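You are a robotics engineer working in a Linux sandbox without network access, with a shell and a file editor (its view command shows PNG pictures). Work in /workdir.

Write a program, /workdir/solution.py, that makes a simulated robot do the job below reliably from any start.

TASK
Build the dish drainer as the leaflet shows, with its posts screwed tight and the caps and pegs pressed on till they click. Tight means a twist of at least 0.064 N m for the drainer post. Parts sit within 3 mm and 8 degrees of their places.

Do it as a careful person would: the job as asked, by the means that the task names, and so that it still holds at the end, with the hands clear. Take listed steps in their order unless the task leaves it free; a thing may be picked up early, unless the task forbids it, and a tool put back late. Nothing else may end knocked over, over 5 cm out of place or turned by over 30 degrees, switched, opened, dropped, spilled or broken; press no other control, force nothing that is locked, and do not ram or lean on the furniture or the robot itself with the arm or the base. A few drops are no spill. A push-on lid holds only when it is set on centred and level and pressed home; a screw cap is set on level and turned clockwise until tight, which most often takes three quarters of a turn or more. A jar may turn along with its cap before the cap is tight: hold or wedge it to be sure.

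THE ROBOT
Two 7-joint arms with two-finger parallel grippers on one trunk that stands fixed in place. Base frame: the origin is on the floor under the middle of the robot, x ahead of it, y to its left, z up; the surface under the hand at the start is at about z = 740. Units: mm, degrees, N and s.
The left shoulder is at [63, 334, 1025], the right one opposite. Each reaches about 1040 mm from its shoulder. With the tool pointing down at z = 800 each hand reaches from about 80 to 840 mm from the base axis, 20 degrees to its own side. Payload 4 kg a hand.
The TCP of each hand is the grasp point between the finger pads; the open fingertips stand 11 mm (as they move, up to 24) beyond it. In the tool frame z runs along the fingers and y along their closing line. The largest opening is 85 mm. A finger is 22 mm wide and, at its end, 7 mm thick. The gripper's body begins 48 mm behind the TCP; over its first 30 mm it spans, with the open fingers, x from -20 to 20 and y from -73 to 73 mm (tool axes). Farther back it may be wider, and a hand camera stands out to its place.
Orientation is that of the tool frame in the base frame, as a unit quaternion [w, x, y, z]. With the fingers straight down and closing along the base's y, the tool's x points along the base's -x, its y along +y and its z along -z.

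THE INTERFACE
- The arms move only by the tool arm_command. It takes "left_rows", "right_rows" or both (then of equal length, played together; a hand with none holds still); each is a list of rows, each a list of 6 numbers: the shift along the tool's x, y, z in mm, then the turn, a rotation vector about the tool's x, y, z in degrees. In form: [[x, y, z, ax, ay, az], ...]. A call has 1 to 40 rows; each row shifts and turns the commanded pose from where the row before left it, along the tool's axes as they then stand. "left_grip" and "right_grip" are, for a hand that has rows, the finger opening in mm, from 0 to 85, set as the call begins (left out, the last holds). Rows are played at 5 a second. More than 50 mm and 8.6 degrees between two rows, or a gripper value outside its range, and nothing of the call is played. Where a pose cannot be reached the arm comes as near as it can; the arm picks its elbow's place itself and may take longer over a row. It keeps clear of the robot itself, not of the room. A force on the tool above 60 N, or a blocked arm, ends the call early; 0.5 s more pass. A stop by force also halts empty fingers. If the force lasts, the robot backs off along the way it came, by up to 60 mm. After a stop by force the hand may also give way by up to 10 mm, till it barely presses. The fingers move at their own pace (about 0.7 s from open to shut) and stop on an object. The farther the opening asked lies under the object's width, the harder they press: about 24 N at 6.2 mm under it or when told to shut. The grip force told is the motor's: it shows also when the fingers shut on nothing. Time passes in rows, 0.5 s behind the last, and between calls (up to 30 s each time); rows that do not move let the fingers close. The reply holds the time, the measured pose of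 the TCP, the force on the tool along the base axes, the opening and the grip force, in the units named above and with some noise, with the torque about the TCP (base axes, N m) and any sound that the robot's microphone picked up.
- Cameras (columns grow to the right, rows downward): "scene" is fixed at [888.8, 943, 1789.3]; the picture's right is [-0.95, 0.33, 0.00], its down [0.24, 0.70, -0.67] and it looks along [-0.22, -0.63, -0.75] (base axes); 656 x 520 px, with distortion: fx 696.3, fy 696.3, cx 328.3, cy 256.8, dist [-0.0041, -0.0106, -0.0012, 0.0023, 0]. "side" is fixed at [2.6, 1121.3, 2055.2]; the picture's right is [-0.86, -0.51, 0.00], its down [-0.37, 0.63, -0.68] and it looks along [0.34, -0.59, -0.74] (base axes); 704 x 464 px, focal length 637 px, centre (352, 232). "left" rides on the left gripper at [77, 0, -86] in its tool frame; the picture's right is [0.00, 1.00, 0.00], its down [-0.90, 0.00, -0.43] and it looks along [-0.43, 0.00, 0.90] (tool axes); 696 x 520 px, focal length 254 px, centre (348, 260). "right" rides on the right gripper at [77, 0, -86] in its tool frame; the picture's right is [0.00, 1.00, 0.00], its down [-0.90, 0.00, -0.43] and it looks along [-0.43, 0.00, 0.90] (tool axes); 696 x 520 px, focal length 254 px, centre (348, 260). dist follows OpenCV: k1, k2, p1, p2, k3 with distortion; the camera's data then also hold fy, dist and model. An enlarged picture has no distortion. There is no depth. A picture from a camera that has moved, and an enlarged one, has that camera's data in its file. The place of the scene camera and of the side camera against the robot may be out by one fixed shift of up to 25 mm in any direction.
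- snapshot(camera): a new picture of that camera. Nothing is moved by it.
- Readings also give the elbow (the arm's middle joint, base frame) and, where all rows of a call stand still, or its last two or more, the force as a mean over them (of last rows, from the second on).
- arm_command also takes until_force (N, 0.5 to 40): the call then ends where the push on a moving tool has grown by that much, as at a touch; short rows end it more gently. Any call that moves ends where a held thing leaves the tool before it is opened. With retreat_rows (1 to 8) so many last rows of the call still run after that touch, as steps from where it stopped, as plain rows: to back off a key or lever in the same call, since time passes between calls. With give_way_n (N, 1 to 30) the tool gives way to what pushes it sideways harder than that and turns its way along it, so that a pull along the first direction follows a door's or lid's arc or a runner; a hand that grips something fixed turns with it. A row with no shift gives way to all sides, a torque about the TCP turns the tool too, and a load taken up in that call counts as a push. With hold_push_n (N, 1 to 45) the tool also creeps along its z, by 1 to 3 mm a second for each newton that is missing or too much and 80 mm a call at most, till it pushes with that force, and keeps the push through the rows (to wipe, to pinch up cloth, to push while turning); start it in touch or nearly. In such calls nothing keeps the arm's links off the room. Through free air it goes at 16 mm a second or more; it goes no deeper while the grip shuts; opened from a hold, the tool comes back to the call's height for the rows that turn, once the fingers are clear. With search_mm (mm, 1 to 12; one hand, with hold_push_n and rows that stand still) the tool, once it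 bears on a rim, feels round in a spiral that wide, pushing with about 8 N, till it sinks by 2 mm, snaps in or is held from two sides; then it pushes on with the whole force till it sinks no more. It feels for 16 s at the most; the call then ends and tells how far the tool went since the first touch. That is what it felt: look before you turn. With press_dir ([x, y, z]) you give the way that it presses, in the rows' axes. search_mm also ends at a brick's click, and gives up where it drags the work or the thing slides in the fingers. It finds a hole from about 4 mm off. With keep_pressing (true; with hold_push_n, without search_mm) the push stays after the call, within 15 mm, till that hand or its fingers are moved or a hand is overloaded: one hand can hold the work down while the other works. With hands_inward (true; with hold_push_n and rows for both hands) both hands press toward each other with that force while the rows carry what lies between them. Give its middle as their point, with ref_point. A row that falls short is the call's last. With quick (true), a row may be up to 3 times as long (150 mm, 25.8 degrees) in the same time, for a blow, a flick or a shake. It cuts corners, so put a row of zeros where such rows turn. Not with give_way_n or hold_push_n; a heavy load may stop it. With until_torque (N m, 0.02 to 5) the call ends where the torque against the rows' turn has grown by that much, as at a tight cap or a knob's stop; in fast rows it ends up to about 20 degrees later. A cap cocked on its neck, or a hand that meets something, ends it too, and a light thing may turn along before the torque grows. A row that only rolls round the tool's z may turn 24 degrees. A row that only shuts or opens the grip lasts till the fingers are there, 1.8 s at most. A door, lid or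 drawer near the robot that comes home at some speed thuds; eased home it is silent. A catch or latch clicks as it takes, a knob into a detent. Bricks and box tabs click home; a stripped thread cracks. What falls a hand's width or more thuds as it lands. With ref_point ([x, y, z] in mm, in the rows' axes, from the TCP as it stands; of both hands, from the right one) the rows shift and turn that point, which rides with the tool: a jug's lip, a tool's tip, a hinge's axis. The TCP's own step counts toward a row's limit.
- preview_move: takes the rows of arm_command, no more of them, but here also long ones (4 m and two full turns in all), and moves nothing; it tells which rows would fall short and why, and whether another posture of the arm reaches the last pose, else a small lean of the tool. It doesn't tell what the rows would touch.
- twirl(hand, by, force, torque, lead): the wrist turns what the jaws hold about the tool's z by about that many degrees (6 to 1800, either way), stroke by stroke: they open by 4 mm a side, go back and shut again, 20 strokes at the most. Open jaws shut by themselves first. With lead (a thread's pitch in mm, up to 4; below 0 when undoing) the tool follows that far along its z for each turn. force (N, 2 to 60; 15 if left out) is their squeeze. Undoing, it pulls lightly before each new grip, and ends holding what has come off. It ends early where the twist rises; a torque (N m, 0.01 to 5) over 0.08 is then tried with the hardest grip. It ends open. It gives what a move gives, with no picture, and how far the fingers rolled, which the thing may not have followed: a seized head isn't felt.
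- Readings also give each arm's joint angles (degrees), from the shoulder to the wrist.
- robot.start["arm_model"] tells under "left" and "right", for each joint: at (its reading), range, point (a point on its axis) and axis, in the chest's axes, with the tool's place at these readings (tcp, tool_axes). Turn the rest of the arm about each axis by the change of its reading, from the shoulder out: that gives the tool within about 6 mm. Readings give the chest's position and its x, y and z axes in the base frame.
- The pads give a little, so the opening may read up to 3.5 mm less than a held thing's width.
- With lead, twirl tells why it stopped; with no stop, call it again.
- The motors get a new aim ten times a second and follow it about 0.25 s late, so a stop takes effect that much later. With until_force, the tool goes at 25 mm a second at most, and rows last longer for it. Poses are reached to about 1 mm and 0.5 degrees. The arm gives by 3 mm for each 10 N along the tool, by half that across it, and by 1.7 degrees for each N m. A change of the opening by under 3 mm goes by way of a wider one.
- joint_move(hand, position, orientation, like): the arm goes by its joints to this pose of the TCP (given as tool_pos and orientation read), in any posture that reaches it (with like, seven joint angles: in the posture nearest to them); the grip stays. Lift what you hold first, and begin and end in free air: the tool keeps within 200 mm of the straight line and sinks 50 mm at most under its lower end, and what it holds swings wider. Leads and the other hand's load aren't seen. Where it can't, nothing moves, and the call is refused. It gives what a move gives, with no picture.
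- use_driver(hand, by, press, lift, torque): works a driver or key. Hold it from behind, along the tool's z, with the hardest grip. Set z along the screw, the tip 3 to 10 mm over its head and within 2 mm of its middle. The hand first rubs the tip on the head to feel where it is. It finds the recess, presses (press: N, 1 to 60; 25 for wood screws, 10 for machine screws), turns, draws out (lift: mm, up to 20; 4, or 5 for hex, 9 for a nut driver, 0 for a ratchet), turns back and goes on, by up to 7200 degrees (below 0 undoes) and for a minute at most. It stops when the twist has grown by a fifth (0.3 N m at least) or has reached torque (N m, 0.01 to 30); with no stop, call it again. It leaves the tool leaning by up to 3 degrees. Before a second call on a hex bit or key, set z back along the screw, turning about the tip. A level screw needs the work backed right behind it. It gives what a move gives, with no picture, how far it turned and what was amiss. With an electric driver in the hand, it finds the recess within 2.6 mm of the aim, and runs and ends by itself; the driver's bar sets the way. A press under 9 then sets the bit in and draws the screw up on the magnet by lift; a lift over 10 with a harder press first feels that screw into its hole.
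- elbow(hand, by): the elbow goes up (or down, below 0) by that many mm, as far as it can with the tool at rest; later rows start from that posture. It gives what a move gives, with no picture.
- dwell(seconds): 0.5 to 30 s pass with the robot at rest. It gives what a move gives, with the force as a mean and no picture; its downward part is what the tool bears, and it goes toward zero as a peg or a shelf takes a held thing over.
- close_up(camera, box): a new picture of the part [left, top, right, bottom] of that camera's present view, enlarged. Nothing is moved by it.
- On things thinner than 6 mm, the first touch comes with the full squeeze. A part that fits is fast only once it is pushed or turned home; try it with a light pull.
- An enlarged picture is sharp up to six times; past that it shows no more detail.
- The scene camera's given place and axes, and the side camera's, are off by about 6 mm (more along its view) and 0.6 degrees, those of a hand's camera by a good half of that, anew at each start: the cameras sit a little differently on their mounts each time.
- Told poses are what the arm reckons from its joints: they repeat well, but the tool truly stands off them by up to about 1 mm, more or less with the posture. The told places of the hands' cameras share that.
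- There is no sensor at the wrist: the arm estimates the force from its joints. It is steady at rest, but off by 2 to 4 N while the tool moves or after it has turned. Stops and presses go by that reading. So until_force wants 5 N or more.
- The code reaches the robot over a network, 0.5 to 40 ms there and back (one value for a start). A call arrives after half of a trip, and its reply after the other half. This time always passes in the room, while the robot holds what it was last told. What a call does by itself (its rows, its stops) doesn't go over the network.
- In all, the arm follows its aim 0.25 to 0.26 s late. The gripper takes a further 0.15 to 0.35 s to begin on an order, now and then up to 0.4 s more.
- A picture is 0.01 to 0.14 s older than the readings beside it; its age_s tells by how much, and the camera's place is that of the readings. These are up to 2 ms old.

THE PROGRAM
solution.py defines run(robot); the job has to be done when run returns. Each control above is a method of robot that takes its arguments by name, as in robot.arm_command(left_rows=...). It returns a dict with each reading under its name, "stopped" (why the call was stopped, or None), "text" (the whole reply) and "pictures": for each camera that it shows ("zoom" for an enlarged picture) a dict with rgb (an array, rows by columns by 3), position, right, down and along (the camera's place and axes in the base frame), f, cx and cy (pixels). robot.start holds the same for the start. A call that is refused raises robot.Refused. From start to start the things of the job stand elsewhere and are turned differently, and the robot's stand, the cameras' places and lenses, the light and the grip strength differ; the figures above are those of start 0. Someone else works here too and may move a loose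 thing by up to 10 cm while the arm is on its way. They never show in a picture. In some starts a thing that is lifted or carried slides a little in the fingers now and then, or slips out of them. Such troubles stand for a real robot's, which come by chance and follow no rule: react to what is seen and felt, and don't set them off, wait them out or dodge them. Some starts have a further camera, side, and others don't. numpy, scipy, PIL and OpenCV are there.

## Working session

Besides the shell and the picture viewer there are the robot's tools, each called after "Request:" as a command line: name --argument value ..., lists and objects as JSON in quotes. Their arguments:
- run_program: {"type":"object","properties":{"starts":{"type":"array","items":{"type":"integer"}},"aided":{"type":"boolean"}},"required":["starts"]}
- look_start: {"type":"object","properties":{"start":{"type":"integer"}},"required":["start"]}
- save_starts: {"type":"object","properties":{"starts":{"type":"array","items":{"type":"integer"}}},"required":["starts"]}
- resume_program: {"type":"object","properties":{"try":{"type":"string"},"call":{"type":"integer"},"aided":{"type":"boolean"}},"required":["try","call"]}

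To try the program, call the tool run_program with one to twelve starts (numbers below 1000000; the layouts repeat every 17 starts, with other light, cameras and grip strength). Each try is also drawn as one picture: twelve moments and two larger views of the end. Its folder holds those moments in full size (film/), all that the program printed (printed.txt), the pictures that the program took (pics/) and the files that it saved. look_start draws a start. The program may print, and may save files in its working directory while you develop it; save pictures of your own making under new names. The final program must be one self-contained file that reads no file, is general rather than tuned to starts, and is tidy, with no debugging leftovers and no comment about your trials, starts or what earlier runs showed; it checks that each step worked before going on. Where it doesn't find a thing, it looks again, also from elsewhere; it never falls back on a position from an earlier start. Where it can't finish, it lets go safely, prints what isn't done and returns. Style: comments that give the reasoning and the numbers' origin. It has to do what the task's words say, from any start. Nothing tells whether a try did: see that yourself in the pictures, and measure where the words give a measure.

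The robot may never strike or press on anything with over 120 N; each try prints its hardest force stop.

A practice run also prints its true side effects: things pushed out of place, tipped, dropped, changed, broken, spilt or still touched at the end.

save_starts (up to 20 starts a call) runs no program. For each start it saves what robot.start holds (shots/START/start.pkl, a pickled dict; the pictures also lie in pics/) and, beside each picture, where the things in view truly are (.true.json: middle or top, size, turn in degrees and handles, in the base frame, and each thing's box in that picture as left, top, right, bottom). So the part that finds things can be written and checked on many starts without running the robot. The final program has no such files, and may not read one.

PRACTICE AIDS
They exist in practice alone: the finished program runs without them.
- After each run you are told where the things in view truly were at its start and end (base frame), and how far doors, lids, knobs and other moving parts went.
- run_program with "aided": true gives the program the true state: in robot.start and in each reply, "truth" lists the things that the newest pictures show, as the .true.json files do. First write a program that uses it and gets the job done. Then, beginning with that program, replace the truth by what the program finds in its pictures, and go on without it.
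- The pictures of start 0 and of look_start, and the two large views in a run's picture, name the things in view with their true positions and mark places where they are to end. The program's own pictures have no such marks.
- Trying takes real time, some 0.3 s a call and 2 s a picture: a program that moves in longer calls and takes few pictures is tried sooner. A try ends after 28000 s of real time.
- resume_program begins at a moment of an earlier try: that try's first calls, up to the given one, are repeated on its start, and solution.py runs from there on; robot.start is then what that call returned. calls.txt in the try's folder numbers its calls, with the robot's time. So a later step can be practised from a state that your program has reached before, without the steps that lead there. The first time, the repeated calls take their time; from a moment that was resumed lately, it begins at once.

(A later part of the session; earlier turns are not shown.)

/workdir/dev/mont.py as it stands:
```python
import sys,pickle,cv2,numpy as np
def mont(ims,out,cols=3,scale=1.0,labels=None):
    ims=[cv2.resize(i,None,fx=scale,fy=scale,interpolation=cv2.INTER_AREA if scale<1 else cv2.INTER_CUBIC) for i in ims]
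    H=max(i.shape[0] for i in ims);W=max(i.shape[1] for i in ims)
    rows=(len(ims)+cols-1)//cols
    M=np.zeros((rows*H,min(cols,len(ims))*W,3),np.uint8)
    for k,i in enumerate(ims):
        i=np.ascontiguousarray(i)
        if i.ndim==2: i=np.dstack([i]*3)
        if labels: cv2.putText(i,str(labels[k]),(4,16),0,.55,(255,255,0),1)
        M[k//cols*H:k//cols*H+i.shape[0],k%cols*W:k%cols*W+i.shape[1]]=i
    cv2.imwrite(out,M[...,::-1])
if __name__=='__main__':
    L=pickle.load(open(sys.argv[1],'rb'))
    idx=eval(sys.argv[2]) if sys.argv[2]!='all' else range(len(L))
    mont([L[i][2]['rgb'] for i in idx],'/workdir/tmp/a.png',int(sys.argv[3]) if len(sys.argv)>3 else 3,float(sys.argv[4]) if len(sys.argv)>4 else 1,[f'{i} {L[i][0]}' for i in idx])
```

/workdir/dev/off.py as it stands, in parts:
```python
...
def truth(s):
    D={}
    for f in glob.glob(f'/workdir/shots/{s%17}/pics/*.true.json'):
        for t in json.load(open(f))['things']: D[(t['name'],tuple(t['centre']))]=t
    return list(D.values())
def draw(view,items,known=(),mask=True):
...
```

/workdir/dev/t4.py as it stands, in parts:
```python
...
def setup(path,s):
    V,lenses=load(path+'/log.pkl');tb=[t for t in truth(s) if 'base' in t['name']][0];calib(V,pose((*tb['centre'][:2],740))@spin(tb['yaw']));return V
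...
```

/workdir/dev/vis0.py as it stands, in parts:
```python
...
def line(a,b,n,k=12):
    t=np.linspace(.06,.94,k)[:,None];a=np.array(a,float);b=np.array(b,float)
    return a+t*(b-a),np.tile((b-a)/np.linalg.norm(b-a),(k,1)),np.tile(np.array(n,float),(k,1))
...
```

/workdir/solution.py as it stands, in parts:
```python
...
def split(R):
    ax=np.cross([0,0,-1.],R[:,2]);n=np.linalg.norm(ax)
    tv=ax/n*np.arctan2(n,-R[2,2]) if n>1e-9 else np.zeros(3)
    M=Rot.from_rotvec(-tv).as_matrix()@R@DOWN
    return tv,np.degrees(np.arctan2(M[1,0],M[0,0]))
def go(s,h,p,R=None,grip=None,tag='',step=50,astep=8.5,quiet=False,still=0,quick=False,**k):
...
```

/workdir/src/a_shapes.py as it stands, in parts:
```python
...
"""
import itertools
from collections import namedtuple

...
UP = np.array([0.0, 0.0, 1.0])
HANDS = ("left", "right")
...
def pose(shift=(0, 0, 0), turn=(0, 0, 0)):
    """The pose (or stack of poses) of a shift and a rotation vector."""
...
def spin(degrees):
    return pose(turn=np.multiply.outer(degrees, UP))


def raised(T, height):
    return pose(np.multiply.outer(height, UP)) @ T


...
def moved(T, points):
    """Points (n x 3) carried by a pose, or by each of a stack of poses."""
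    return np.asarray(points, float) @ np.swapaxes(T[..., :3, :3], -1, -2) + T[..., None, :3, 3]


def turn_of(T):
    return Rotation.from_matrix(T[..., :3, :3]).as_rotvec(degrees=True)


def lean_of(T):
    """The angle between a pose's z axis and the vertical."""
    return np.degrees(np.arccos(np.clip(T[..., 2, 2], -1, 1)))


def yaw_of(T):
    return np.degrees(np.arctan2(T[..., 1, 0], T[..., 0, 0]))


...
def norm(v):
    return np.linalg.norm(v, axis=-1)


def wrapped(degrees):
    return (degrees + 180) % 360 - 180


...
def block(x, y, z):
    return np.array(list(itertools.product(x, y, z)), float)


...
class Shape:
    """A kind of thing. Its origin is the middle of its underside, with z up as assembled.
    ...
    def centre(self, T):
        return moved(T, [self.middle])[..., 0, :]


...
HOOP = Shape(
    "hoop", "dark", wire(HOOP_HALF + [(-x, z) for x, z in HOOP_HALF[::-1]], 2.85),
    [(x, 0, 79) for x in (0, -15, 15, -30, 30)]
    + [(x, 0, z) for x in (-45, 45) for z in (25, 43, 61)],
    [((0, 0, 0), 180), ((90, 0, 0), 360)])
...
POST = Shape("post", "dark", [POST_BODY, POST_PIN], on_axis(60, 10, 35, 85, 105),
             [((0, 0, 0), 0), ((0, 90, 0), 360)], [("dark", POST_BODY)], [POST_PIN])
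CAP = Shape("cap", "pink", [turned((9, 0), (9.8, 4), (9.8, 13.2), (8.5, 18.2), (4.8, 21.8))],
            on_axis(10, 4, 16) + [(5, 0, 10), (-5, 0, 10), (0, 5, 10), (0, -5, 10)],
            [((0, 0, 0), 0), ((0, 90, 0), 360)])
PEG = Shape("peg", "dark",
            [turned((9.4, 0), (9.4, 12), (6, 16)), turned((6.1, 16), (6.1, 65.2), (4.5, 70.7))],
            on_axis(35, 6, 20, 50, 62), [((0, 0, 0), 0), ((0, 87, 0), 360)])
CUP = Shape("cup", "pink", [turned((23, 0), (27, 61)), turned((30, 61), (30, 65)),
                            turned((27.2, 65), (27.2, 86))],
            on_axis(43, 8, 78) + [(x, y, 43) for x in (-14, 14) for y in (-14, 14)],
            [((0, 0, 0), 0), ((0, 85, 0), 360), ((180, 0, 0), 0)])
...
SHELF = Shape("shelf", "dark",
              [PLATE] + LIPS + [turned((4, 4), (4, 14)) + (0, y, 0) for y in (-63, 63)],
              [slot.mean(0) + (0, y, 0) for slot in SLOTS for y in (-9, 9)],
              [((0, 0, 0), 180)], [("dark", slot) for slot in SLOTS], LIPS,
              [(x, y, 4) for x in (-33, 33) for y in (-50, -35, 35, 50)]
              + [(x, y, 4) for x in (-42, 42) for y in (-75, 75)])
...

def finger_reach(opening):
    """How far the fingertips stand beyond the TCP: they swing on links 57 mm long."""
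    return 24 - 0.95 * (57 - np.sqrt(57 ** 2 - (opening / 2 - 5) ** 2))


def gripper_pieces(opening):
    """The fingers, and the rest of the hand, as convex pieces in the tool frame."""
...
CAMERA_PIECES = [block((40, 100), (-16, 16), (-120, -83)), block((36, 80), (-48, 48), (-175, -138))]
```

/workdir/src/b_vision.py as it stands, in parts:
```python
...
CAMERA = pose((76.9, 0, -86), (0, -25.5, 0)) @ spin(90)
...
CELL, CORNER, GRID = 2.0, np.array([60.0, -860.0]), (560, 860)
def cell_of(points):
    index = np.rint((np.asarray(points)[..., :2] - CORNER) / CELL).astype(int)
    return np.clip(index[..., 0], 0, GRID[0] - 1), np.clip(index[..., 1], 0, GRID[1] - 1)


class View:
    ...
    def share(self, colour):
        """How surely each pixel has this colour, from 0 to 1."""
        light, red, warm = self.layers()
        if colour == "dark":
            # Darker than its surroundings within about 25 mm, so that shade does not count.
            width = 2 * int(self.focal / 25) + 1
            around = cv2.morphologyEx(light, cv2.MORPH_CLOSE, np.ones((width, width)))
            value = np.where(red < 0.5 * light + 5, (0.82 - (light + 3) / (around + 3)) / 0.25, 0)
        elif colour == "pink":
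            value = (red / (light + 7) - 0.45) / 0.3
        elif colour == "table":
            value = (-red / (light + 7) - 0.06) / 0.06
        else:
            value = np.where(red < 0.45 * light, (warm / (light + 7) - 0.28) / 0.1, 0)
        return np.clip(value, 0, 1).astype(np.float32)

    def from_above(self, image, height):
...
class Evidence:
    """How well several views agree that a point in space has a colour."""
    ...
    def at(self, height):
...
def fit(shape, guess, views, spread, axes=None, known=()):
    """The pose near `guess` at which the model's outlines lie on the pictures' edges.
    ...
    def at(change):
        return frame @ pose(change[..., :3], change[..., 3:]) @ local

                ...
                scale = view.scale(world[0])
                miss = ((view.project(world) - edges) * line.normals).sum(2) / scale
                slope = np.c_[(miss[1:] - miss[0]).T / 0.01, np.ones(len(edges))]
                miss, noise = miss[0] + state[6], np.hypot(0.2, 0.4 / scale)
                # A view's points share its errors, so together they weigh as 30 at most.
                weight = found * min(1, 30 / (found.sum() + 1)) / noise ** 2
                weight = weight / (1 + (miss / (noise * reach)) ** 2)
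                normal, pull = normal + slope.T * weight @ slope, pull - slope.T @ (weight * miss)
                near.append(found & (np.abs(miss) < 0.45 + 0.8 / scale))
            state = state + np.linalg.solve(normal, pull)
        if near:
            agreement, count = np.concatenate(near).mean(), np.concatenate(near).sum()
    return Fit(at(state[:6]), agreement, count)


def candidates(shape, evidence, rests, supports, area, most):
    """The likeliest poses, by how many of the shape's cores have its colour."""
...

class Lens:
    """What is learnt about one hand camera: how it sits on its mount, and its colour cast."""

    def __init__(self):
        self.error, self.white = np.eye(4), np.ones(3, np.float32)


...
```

```bash
cd /workdir
python3 - <<'E'
p='src/a_shapes.py';s=open(p).read()
a=s.index('SHEET = ');b=s.index('def finger_reach')
s=s[:a]+'''# An A3 sheet that leans back on its stand and faces the robot, to within 30 degrees.
LEAN = pose(turn=(0, 30, 0))
LEAFLET = Shape(
    "leaflet", "plain", [moved(LEAN, block((0, 2), (-210, 210), (0, 297)))],
    moved(LEAN, [(0, y, z) for z in (12, 70, 140) for y in (0, -100, 100, -198, 198)]),
    [((0, 0, -30), 60)],
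    gaps=np.r_[moved(LEAN, [(0, y, z) for z in (12, 70, 140) for y in (-222, 222)]),
               [(-10, y, 0) for y in range(-200, 201, 50)]])


'''+s[b:]
s=s.replace("import itertools\n","import functools\nimport itertools\n")
open(p,'w').write(s)
p='src/b_vision.py';s=open(p).read()
s=s.replace('''        else:
            value = np.where(red < 0.45 * light, (warm / (light + 7) - 0.28) / 0.1, 0)
''','''        elif colour == "board":
            value = np.where(red < 0.45 * light, (warm / (light + 7) - 0.28) / 0.1, 0)
        else:
            value = 1 - self.share("table") - self.share("board")
''')
s=s.replace("near.append(found & (np.abs(miss) < 0.45 + 0.8 / scale))","near.append(found / (1 + (miss / (0.5 + 0.9 / scale)) ** 4))")
s=s.replace('''class Lens:''','''def find(shape, views, area, supports, known=(), wanted=1, rests=None, singly=False):
    """Up to `wanted` things of this shape in the area, the surest first.

    With `singly` each view also proposes poses alone: views disagree on a tilted thing.
    """
    rests = shape.rests if rests is None else rests
    groups = [views] + [[view] for view in views if singly and len(views) > 1]
    spread = (2, 2, 5, 5, 5, 3) if singly else (2, 2, 1.5, 1.5, 1.5, 3)
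    fits = []
    for group in groups:
        evidence = Evidence(group, shape.colour, known)
        for guess in candidates(shape, evidence, rests, supports, area, wanted + 1)[:3 * wanted + 1]:
            if len(group) < len(views):
                guess = fit(shape, guess, group, spread, known=known).pose
            fits.append(fit(shape, guess, views, spread, known=known))
    result = []
    for new in sorted(fits, key=lambda each: -each.agreement):
        if new.agreement > 0.4 and new.count > 12 and all(
                norm(shape.centre(new.pose) - shape.centre(old.pose)) > 15 for old in result):
            result.append(new)
    return result[:wanted]


class Lens:''')
open(p,'w').write(s)
E
cat > src/c_plan.py <<'E'


# ---------------------------------------------------------------------------- reach

# From the robot's arm model: shoulders, upper arm, forearm, and from the wrist to the TCP.
SIDE = {"left": 1, "right": -1}
SHOULDER = {hand: np.array([60, 330 * SIDE[hand], 1025.0]) for hand in HANDS}
UPPER_ARM, FOREARM, WRIST = 420.8, 314.4, 309.5
DOWN = pose(turn=(0, 180, 0))
Posture = namedtuple("Posture", "reach twist bend roll")


def wrist_of(tools):
    return tools[..., :3, 3] - WRIST * tools[..., :3, 2]


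def posture(hand, tools):
    """The wrist's distance from the shoulder, and joints 5, 6 and 7, with the elbow up."""
    arm = wrist_of(tools) - SHOULDER[hand]
    reach = norm(arm)
    corner = (FOREARM ** 2 + reach ** 2 - UPPER_ARM ** 2) / (2 * FOREARM * reach)
    slope = np.degrees(np.arccos(arm[..., 2] / reach) + np.arccos(np.clip(corner, -1, 1)))
    forearm = (spin(np.degrees(np.arctan2(arm[..., 1], arm[..., 0])))
               @ pose(turn=np.multiply.outer(slope, (0, 1, 0))))
    M = np.swapaxes(forearm[..., :3, :3], -1, -2) @ tools[..., :3, :3]
    return Posture(reach, np.degrees(np.arctan2(M[..., 1, 2], M[..., 0, 2])),
                   np.degrees(np.arccos(np.clip(M[..., 2, 2], -1, 1))),
                   SIDE[hand] * np.degrees(np.arctan2(-M[..., 2, 1], M[..., 2, 0])))


def strain(hand, tools):
    """A cost for these poses, roughly in seconds; infinite where a joint nears its end."""
    reach, twist, bend, roll = posture(hand, tools)
    able = ((reach > 300) & (reach < 722) & (np.abs(twist) < 95) & (bend > 18) & (bend < 112)
            & (np.abs(roll) < 160) & (wrist_of(tools)[..., 0] > 150))
    cost = (np.maximum(reach - 690, 0) / 10 + np.maximum(np.abs(roll) - 90, 0) / 25
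            + ((180 - lean_of(tools)) / 20) ** 2)
    return np.where(able, cost, np.inf)


def effort(hand, start, tools):
    """Roughly the seconds that the way from one pose to others takes."""
    return (norm(tools[..., :3, 3] - start[..., :3, 3]) / 300
            + np.abs(posture(hand, tools).roll - posture(hand, start).roll) / 70)


def tilt_and_yaw(tool):
    axis = np.cross(-UP, tool[:3, 2])
    tilt = axis / (norm(axis) + 1e-9) * (180 - lean_of(tool))
    return tilt, yaw_of(pose(turn=-tilt) @ tool @ DOWN)


def way_between(hand, start, goal, roll):
    """Poses from start to goal, turning the way round that keeps joint 7 in its range.

    The wrist goes in a straight line, so it stays in reach. `roll` is joint 7's reading.
    """
    (tilt, yaw), (end_tilt, end_yaw) = tilt_and_yaw(start), tilt_and_yaw(goal)
    ways = []
    for turn in wrapped(end_yaw - yaw) + np.array([0, 360, -360]):
        steps = max(norm(goal[:3, 3] - start[:3, 3]) / 20, abs(turn) / 6, norm(end_tilt - tilt) / 4)
        t = np.linspace(0, 1, int(steps) + 2)[:, None]
        way = pose(turn=tilt + t * (end_tilt - tilt)) @ spin(yaw + t[:, 0] * turn) @ DOWN
        way[:, :3, 3] = (1 - t) * wrist_of(start) + t * wrist_of(goal) + WRIST * way[:, :3, 2]
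        rolls = np.unwrap(posture(hand, way).roll, period=360)
        last = rolls[-1] + 360 * round((roll - rolls[0]) / 360)
        ways.append((max(abs(last), 170), len(ways), way))
    return min(ways)[2]


# ---------------------------------------------------------------------------- room

def surface_points(pieces, spacing):
    points = []
    for piece in pieces:
        for corners in piece[ConvexHull(piece).simplices]:
            n = int(norm(corners - np.roll(corners, 1, 0)).max() / spacing * 1.5) + 1
            shares = [(i, j, n - i - j) for i in range(n + 1) for j in range(n + 1 - i)]
            points.append(np.array(shares) / n @ corners)
    points = np.concatenate(pieces + points)
    return points[np.unique(np.rint(points / spacing), axis=0, return_index=True)[1]]


@functools.lru_cache(None)
def gripper_points(opening):
    fingers, body = gripper_pieces(opening)
    return surface_points(fingers, 4), surface_points(body + CAMERA_PIECES, 14)


@functools.lru_cache(None)
def shape_points(shape):
    return surface_points(shape.solids, 5)


def draw_heights(heights, shape, T):
    """Raises the height map to the top of this thing, 1 mm wider all round."""
    for piece, faces in zip(shape.solids, shape.faces):
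        world = moved(T, piece)
        (i0, i1), (j0, j1) = cell_of([world.min(0) - CELL, world.max(0) + CELL])
        x, y = np.meshgrid(np.arange(i0, i1 + 1), np.arange(j0, j1 + 1), indexing="ij")
        normals = faces[:, :3] @ T[:3, :3].T
        offsets = faces[:, 3] - normals @ T[:3, 3] - norm(normals[:, :2])
        upward = np.where(np.abs(normals[:, 2]) < 1e-4, 1e-4, normals[:, 2])
        levels = -((np.dstack([x, y]) * CELL + CORNER) @ normals[:, :2].T + offsets) / upward
        top = np.minimum(levels[..., upward > 0].min(2), world[:, 2].max())
        inside = top >= levels[..., upward < 0].max(2) - 0.5
        patch = heights[i0:i1 + 1, j0:j1 + 1]
        patch[inside] = np.maximum(patch, top)[inside]


def widened(image, margin):
    size = 2 * int(margin / CELL) + 1
    return cv2.dilate(image, cv2.getStructuringElement(cv2.MORPH_ELLIPSE, (size, size)))


def around(point, radius):
    area = np.zeros(GRID, np.uint8)
    i, j = cell_of(point)
    return cv2.circle(area, (int(j), int(i)), int(radius / CELL), 1, -1)


class Terrain:
    """How high things stand on the table. All moves near things are vertical, so a pose
    that lies above this map can also be reached from above."""

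    def __init__(self, ground, things):
        self.heights = ground.copy()
        for shape, T in things:
            draw_heights(self.heights, shape, T)
        self.maps = {0: self.heights}

    def clearance(self, poses, points, margin=0):
        """How far the points stay above all that stands within the margin of them."""
        if margin not in self.maps:
            self.maps[margin] = widened(self.heights, margin)
        world = moved(poses, points)
        return (world[..., 2] - self.maps[margin][cell_of(world)]).min(-1)

    def hand_clearance(self, tools, opening, margin=0):
        """The same for a hand; its body is known less well than its fingers and gets 8 mm more."""
        fingers, body = gripper_points(round(opening))
        return np.minimum(self.clearance(tools, fingers, margin),
                          self.clearance(tools, body, margin + 8) - 4)


# ---------------------------------------------------------------------------- grips

Grip = namedtuple("Grip", "tool width cost")
Move = namedtuple("Move", "cost hand grip pick place goal")
ROUND, EITHER_WAY = np.arange(0, 360, 15.0), np.array([0, 180.0])
SLANTS = (0, 10, -10, 20, -20, 30, -30, 40, -40)
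CROSSWISE = (35, -35, 45, -45, 55, -55, 70, -70, 90, -90, 135, -135)


def grip(point, width, depth, slant=0, offset=0, facing=0, cost=0):
    """The tool's pose on a part. The fingertips go `depth` beyond the point, which lies
    `offset` from the pads' middle; the tool slants about its closing line."""
    tool = (pose(point) @ spin(facing) @ pose(turn=(0, slant, 0)) @ DOWN
            @ pose((-offset, 0, depth - finger_reach(width))))
    return Grip(tool, width, cost)


def corner_grips(points, width, depths, facings=(0,)):
    """Grips for a part that lies on its side, where only a corner of the pads has room."""
    return [grip(point, width, depth, slant, offset, facing, 8 - depth / 2 + abs(offset) / 4)
            for point in points for depth in depths for slant in CROSSWISE
            for offset in (0, -3, 3, -6, 6) for facing in facings]


def corner_drop(slant):
    """How much lower than its middle a slanted fingertip reaches."""
    return 11 * abs(np.sin(np.radians(slant)))


# For each kind: its grips, and the turns about its z that leave it the same.
GRIPS = {
    HOOP: ([grip((0, 0, 79), 6, 14, slant) for slant in SLANTS]
           + corner_grips([(45, 0, 45)], 6, (2, -1), (90, -90)), EITHER_WAY),
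    POST: ([grip((0, 0, 102), 14, 15, slant) for slant in SLANTS]
           + corner_grips([(0, 0, 80)], 14, (5.5, 2)), ROUND),
    SHELF: ([grip((62.5, 0, 22), 3, 15.5 - corner_drop(slant), slant, 0, facing)
             for slant in SLANTS[:7] for facing in (90, -90)], EITHER_WAY),
    CAP: ([grip((0, 0, 10), 19, depth - corner_drop(slant), slant, cost=7 - depth)
           for slant in SLANTS for depth in (7, 4)]
          + corner_grips([(0, 0, 10), (0, 0, 13)], 19, (7, 5, 3)), ROUND),
    PEG: ([grip((0, 0, 48), 12, 15, slant) for slant in SLANTS]
          + corner_grips([(0, 0, 38)], 12, (5.5, 2)), ROUND),
    CUP: ([grip((0, 0, 76), 54, 9 - corner_drop(slant) / 2, slant) for slant in SLANTS]
          + [grip((0, 0, 48), 52, 12, slant, cost=4) for slant in CROSSWISE], ROUND),
}
# How much wider than the part the fingers open to take it, and to let it go.
TAKE_GAP, LEAVE_GAP = 20, 14


def upright_frame(shape, T):
    """For a round part, the same pose with its y axis level: the fingers close along it."""
    if len(GRIPS[shape][1]) == 2:
        return T
    return T @ spin(np.degrees(np.arctan2(T[2, 1], T[2, 0])))


def pose_costs(hand, tools, width, gap, rise, terrain, floor):
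    """The cost of holding a part at these poses and of rising from there; infinite if it can't.

    `floor` is the least room that the fingertips need under them."""
    cost = (strain(hand, tools) + strain(hand, raised(tools, rise))) / 2
    cost[np.abs(tools[:, 2, 1]) > 0.3] = np.inf
    for opening in (min(width + gap, 85), width):
        able = np.isfinite(cost)
        if able.any():
            room = terrain.hand_clearance(tools[able], opening)
            snug = terrain.hand_clearance(tools[able], opening, 4) < floor
            cost[able] += np.where(room < floor, np.inf, 2.0 * snug)
    return cost


def plan_move(shape, start, goals, terrain, tools, seated):
    """The cheapest hand and grip that take a part from its pose to one of the goals, or None.

    `tools` are the hands' present poses. A seated part may be let go before it is home.
    """
    grips, turns = GRIPS[shape]
    starts = upright_frame(shape, start) @ spin(turns)
    ends = np.concatenate([goal @ spin(turns) for goal in goals])
    best = None
    for hand, each in itertools.product(HANDS, grips):
        if best and each.cost > best.cost:
            continue
        picks, places = starts @ each.tool, ends @ each.tool
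        pick_costs = pose_costs(hand, picks, each.width, TAKE_GAP, 70, terrain, 0.9)
        if np.isinf(pick_costs).all():
            continue
        place_costs = pose_costs(hand, places, each.width, LEAVE_GAP, 40, terrain,
                                 -3 if seated else 0.5)
        costs = ((pick_costs + effort(hand, tools[hand], picks))[:, None] + place_costs
                 + effort(hand, picks[:, None], places) + each.cost)
        i, j = np.unravel_index(costs.argmin(), costs.shape)
        if costs[i, j] < (best.cost if best else np.inf):
            best = Move(costs[i, j], hand, each, picks[i], places[j], ends[j])
    return best


def viewpoints(hand, target, distance):
    """Tool poses that show the target clear of the fingers, and their lines of sight."""
    tilts = pose(turn=[(0, 0, 0), (0, 18, 0), (0, -18, 0), (18, 0, 0), (-18, 0, 0),
                       (0, 36, 0), (0, -36, 0), (36, 0, 0), (-36, 0, 0)])
    rays = np.array([(-x, y, 1) for x in (0, 0.35, 0.75) for y in (0, -0.35, 0.35)
                     if x < 0.7 or y == 0])
    tools = (spin(ROUND)[:, None] @ DOWN @ tilts).reshape(-1, 4, 4)
    sights = moved(tools, rays / norm(rays)[:, None])
    places = target - distance * sights - moved(tools, [CAMERA[:3, 3]])
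    tools = (pose(places) @ tools[:, None]).reshape(-1, 4, 4)
    able = np.isfinite(strain(hand, tools))
    return tools[able], sights.reshape(-1, 3)[able]
E
cat > dev/t10.py <<'E'
exec(open('/workdir/dev/t4.py').read().split("if __name__")[0])
ims=[]
for s in (0,4,7,10,14,16):
    V=setup(f'runs/011_start{s}',s);S=[v for v in V if v and v.tag!='cal'];print('== start',s)
    t=time.time()
    green=Evidence(S,'table').at(740)>.5
    n,lab,st,_=cv2.connectedComponentsWithStats(cv2.morphologyEx(green.astype(np.uint8),cv2.MORPH_OPEN,np.ones((7,7))))
    table=np.zeros(GRID,np.uint8);cv2.fillConvexPoly(table,cv2.convexHull(cv2.findNonZero(np.isin(lab,[k for k in range(1,n) if st[k,4]>2000]).astype(np.uint8))),1)
    area=widened(table,20)
    lat=area*0;lat[::5,::5]=area[::5,::5]
    items=[];known=[]
    C=candidates(LEAFLET,Evidence(S,'plain'),LEAFLET.rests,[740],lat,1)
    f=fit(LEAFLET,C[0],S,(6,6,2,.2,2,1.5));print('leaflet',C[0][:3,3],f.pose[:3,3],turn_of(f.pose),f.agreement.round(2),'%.1f'%(time.time()-t));items.append((LEAFLET,f.pose))
    T=truth(s)
    for sh,n,name in ((POST,4,'post'),(HOOP,5,'hoop'),(SHELF,1,'shelf'),(CUP,1,'cup'),(CAP,4,'cap'),(PEG,2,'peg')):
        t=time.time()
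        F=find(sh,S,area,[744,756] if sh is SHELF else [740,748],known,n+1,sh.rests[:1],sh is SHELF)
        out=[]
        for k,f in enumerate(F):
            c=sh.centre(f.pose);tt=[np.array(x['centre']) for x in T if name in x['name']]
            e=min((c-x for x in tt),key=norm) if tt else c
            out.append('%s l%.0f a%.2f n%d'%(e.round(1),lean_of(f.pose),f.agreement,f.count))
            if k<n: items.append((sh,f.pose));known+=[moved(f.pose,p) for p in sh.solids] if sh in(POST,HOOP,CUP,SHELF) else []
        print(' ',name,'%.1fs'%(time.time()-t),' | '.join(out))
    ims+=[draw(V[k],items)[:400] for k in (6,10,11)]
mont(ims,'tmp/a.png',3,.9)
E
time python3 dev/t10.py 2>&1 | sed 's/np.float64//g; s/np.int64//g; s/array//g; s/  */ /g'
```

```text
== start 0
leaflet [814. 30.19 741. ] [806.47 30.01 746.3 ] [-0.2 2.34 -0.16] 0.68 1.0
 post 1.7s [-0.2 -0.1 1.5] l1 a0.89 n156 | [-0.2 -0.2 2. ] l0 a0.83 n140 | [-0.4 -0.1 -0.1] l1 a0.79 n130 | [-0.4 -0.2 1.8] l0 a0.73 n141
 hoop 2.8s [ 0.1 -0.4 -0.5] l0 a0.80 n367 | [ 0.2 -0.3 -0.3] l0 a0.79 n288 | [-0. -0.7 -0.2] l1 a0.75 n232 | [ 0.2 -0.7 -1.7] l1 a0.74 n199 | [ 0.1 -0.5 -0.6] l1 a0.74 n288 | [ 497. -888.8 -0.7] l1 a0.69 n54
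 shelf 26.9s [1.9 0.3 0.4] l3 a0.86 n429 | [-33.1 -3. 2.1] l3 a0.68 n368
 cup 0.8s [ 0.8 0.3 -0.3] l1 a0.84 n190
 cap 0.7s [ 1. -0.4 2.6] l0 a0.96 n65 | [ 0.7 -0.7 1.8] l1 a0.85 n39 | [-0. -2. 2.9] l1 a0.77 n36 | [ 0.4 -0.5 1.8] l1 a0.72 n46
 peg 1.7s [ 461.5 -405.8 775.3] l0 a0.92 n56 | [ 603.6 -493.2 775.1] l1 a0.90 n63 | [432.8 0.8 774.7] l4 a0.43 n38
== start 4
leaflet [604. 0.19 741. ] [600.67 -3.36 744.95] [-0.09 -0.03 -0.99] 0.84 0.9
 post 1.3s [ 0.1 -0.4 0.4] l0 a0.77 n131 | [-0.1 -0.3 -0.8] l0 a0.77 n106 | [-0.1 -0.5 0.2] l0 a0.63 n90 | [ 0.2 -0.6 0.7] l1 a0.61 n94
 hoop 2.5s [-0. -0.2 -1.2] l1 a0.84 n268 | [ 0. -0.2 -1.7] l0 a0.82 n231 | [ 0. -0. -0.9] l0 a0.82 n253 | [-0.1 -0.1 -1.1] l0 a0.81 n303 | [-0.1 -0.1 -1.8] l0 a0.79 n370 | [ 559.2 -939.3 0. ] l0 a0.64 n74
 shelf 26.1s [-0.5 0.5 1.4] l0 a0.96 n743 | [-20.4 5.2 1.4] l0 a0.67 n510
 cup 0.7s [-0.6 0.7 1.2] l1 a0.67 n129
 cap 0.7s [-0.2 0.3 0.5] l0 a0.90 n47 | [0. 0.1 0.8] l1 a0.84 n49 | [ 0.1 -0.3 0.9] l2 a0.70 n51 | [5.2 3.1 8.9] l3 a0.49 n23
 peg 1.7s [ 639. -310.2 776.2] l0 a0.92 n125 | [ 240.2 -349.7 776.8] l1 a0.72 n51 | [1022.2 430.3 777.2] l0 a0.63 n20
== start 7
leaflet [614.01 170.35 741. ] [606.54 165.97 745.59] [ 0.03 -0.13 -4.12] 0.74 0.9
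 post 1.3s [ 1.1 0.1 -0.5] l0 a0.78 n112 | [ 1. 0.1 -2.5] l0 a0.78 n152 | [1. 0.4 1.1] l0 a0.67 n107 | [ 1.1 -0.1 -4. ] l0 a0.66 n95 | [ 354.4 -922.6 -8. ] l0 a0.57 n27
 hoop 2.3s [ 506.2 -933.5 -8.7] l0 a0.82 n60 | [ 1. -0.3 -1. ] l1 a0.81 n301 | [ 1.1 -0.3 -0.9] l0 a0.80 n333 | [ 0.9 -0.4 -1.2] l0 a0.79 n378 | [ 464.8 -913.2 -0.3] l0 a0.78 n74 | [ 482.8 -922. -8.1] l0 a0.77 n67
 shelf 24.4s [ 0.9 -0.1 1.6] l9 a0.90 n606 | [-22.3 -0.2 1.4] l10 a0.57 n390
 cup 0.8s [ 0.8 -0.3 0.9] l0 a0.77 n173
 cap 0.8s [ 1.5 -0.2 1.2] l1 a0.77 n42 | [ 1.4 -0.5 2.5] l0 a0.72 n46 | [ 1.8 -0.3 0.1] l0 a0.64 n30 | [ 1.8 -0.4 0.7] l1 a0.61 n33
 peg 2.0s [ 408.8 -300.9 784.6] l0 a0.88 n100 | [ 242. -128.6 776. ] l0 a0.71 n71
== start 10
leaflet [764. -39.88 741. ] [754.67 -39.12 743.98] [-0.09 0.47 -1.69] 0.82 1.2
 post 1.7s [-0.8 -0.3 0.1] l0 a0.92 n164 | [-1. -0.4 -1.1] l1 a0.87 n141 | [-0.5 -0.3 -3.8] l1 a0.80 n106 | [-0.9 -0.3 -1.3] l0 a0.71 n116
 hoop 3.1s [-0.9 -0.1 -1.8] l0 a0.85 n310 | [-1. 0. -2.1] l0 a0.84 n287 | [-0.8 -0.1 -1.6] l0 a0.83 n298 | [-0.9 -0. -1.9] l0 a0.81 n252 | [-1.1 -0.1 -1.6] l1 a0.79 n251 | [-18.5 -1.9 -1.9] l4 a0.52 n199
 shelf 27.5s [ 0.2 -0.6 -0.8] l5 a0.82 n202 | [ -6.9 -14.7 -0.1] l5 a0.68 n170
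 cup 0.8s [-1.1 0.3 1.2] l0 a0.69 n155
 cap 0.8s [-0.5 -0.2 0.2] l1 a0.94 n45 | [-1.4 -0.4 1.7] l1 a0.90 n40 | [-0.6 -0.5 -0. ] l1 a0.90 n41
 peg 1.8s [ 782.9 -385.9 775.5] l0 a0.94 n94 | [ 407.6 -207.7 776.7] l0 a0.93 n83
== start 14
leaflet [644.01 -69.73 741. ] [647.81 -82.47 744.6 ] [ 0.19 0.18 -0.89] 0.67 1.0
 post 1.5s [-1.1 0. 0.1] l0 a0.88 n125 | [-0.5 0.8 0.1] l0 a0.82 n115 | [-0.7 0.2 -2.9] l0 a0.80 n116 | [-0.7 0.2 0.5] l0 a0.72 n118
 hoop 2.7s [-0.8 0.6 -1.1] l1 a0.85 n291 | [-0.7 0.5 -1.2] l1 a0.84 n332 | [-0.9 0.7 -0.9] l1 a0.83 n212 | [-0.7 0.7 -1.5] l0 a0.82 n283 | [-0.8 0.7 -1.1] l1 a0.81 n232
 shelf 26.5s [-0.8 0.4 -0.4] l5 a0.95 n411 | [ 5.2 -15.1 -1. ] l5 a0.69 n282
 cup 0.8s [0.6 2.2 2.3] l1 a0.67 n102
 cap 0.9s [-0.6 0.4 0.4] l0 a0.86 n42 | [-0.5 1.2 -0.9] l1 a0.72 n46 | [-2. 0. 1.1] l1 a0.62 n38 | [ 0.1 0.7 -0.7] l1 a0.57 n35
 peg 1.9s [ 322.6 -256.4 775.5] l0 a0.96 n98 | [ 325.3 -125.5 775.5] l0 a0.94 n136
== start 16
leaflet [694. -9.96 741. ] [695.83 -14.72 745.31] [-0.14 1.29 -0.85] 0.75 1.0
 post 1.5s [ 0.7 -0.1 -3.1] l1 a0.80 n118 | [ 1.1 1.7 -0.4] l1 a0.77 n117 | [ 0.4 -0. 0.3] l1 a0.73 n145 | [-0.3 0.4 -0.5] l1 a0.68 n71
 hoop 2.9s [ 1.1 1.8 -1.2] l2 a0.75 n305 | [ 1.2 2.1 -2.5] l0 a0.74 n231 | [ 0.5 0.5 -1.4] l1 a0.73 n265 | [ 0.2 0.5 -2.2] l0 a0.72 n273 | [ 1.1 1.9 -2.6] l0 a0.69 n234
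 shelf 30.0s [-0.2 -0.8 0.5] l0 a0.89 n623 | [14.8 -2.7 1. ] l0 a0.62 n431
 cup 0.8s [ 0.4 -0.2 0.9] l1 a0.56 n123
 cap 0.8s [ 0.1 0.4 -0.8] l1 a0.88 n32 | [ 0.7 1.2 -0.4] l0 a0.82 n59 | [0.8 3.4 3.6] l1 a0.62 n40 | [2.1 0.7 1.9] l1 a0.59 n35
 peg 2.0s [369.2 -97.1 776.1] l0 a0.89 n78 | [ 648.6 -271.5 775.5] l1 a0.80 n83
real	3m37.710s
user	3m35.756s
sys	0m6.206s
```

```bash
cd /workdir; ls; ls src dev runs; wc -l src/*
```

```text
dev
mk.sh
pics
runs
shots
solution.py
src
start0
tmp
dev:
e1.py
e2.py
e3.py
e4.py
e5.py
e6.py
g1.py
g2.py
g3.py
g4.py
g5.py
g6.py
mont.py
off.py
reach.py
t1.py
t10.py
t2.py
t3.py
t4.py
t5.py
t6.py
t7.py
t8.py
t9.py
vis0.py
xlib.py

runs:
002_start11
003_start11
004_start11
005_start11
006_start11
007_start11
008_start11
009_start11
010_start11
011_start0
011_start10
011_start14
011_start16
011_start4
011_start7
012_start16

src:
a_shapes.py
b_vision.py
c_plan.py
  211 src/a_shapes.py
  336 src/b_vision.py
  254 src/c_plan.py
  801 total
```

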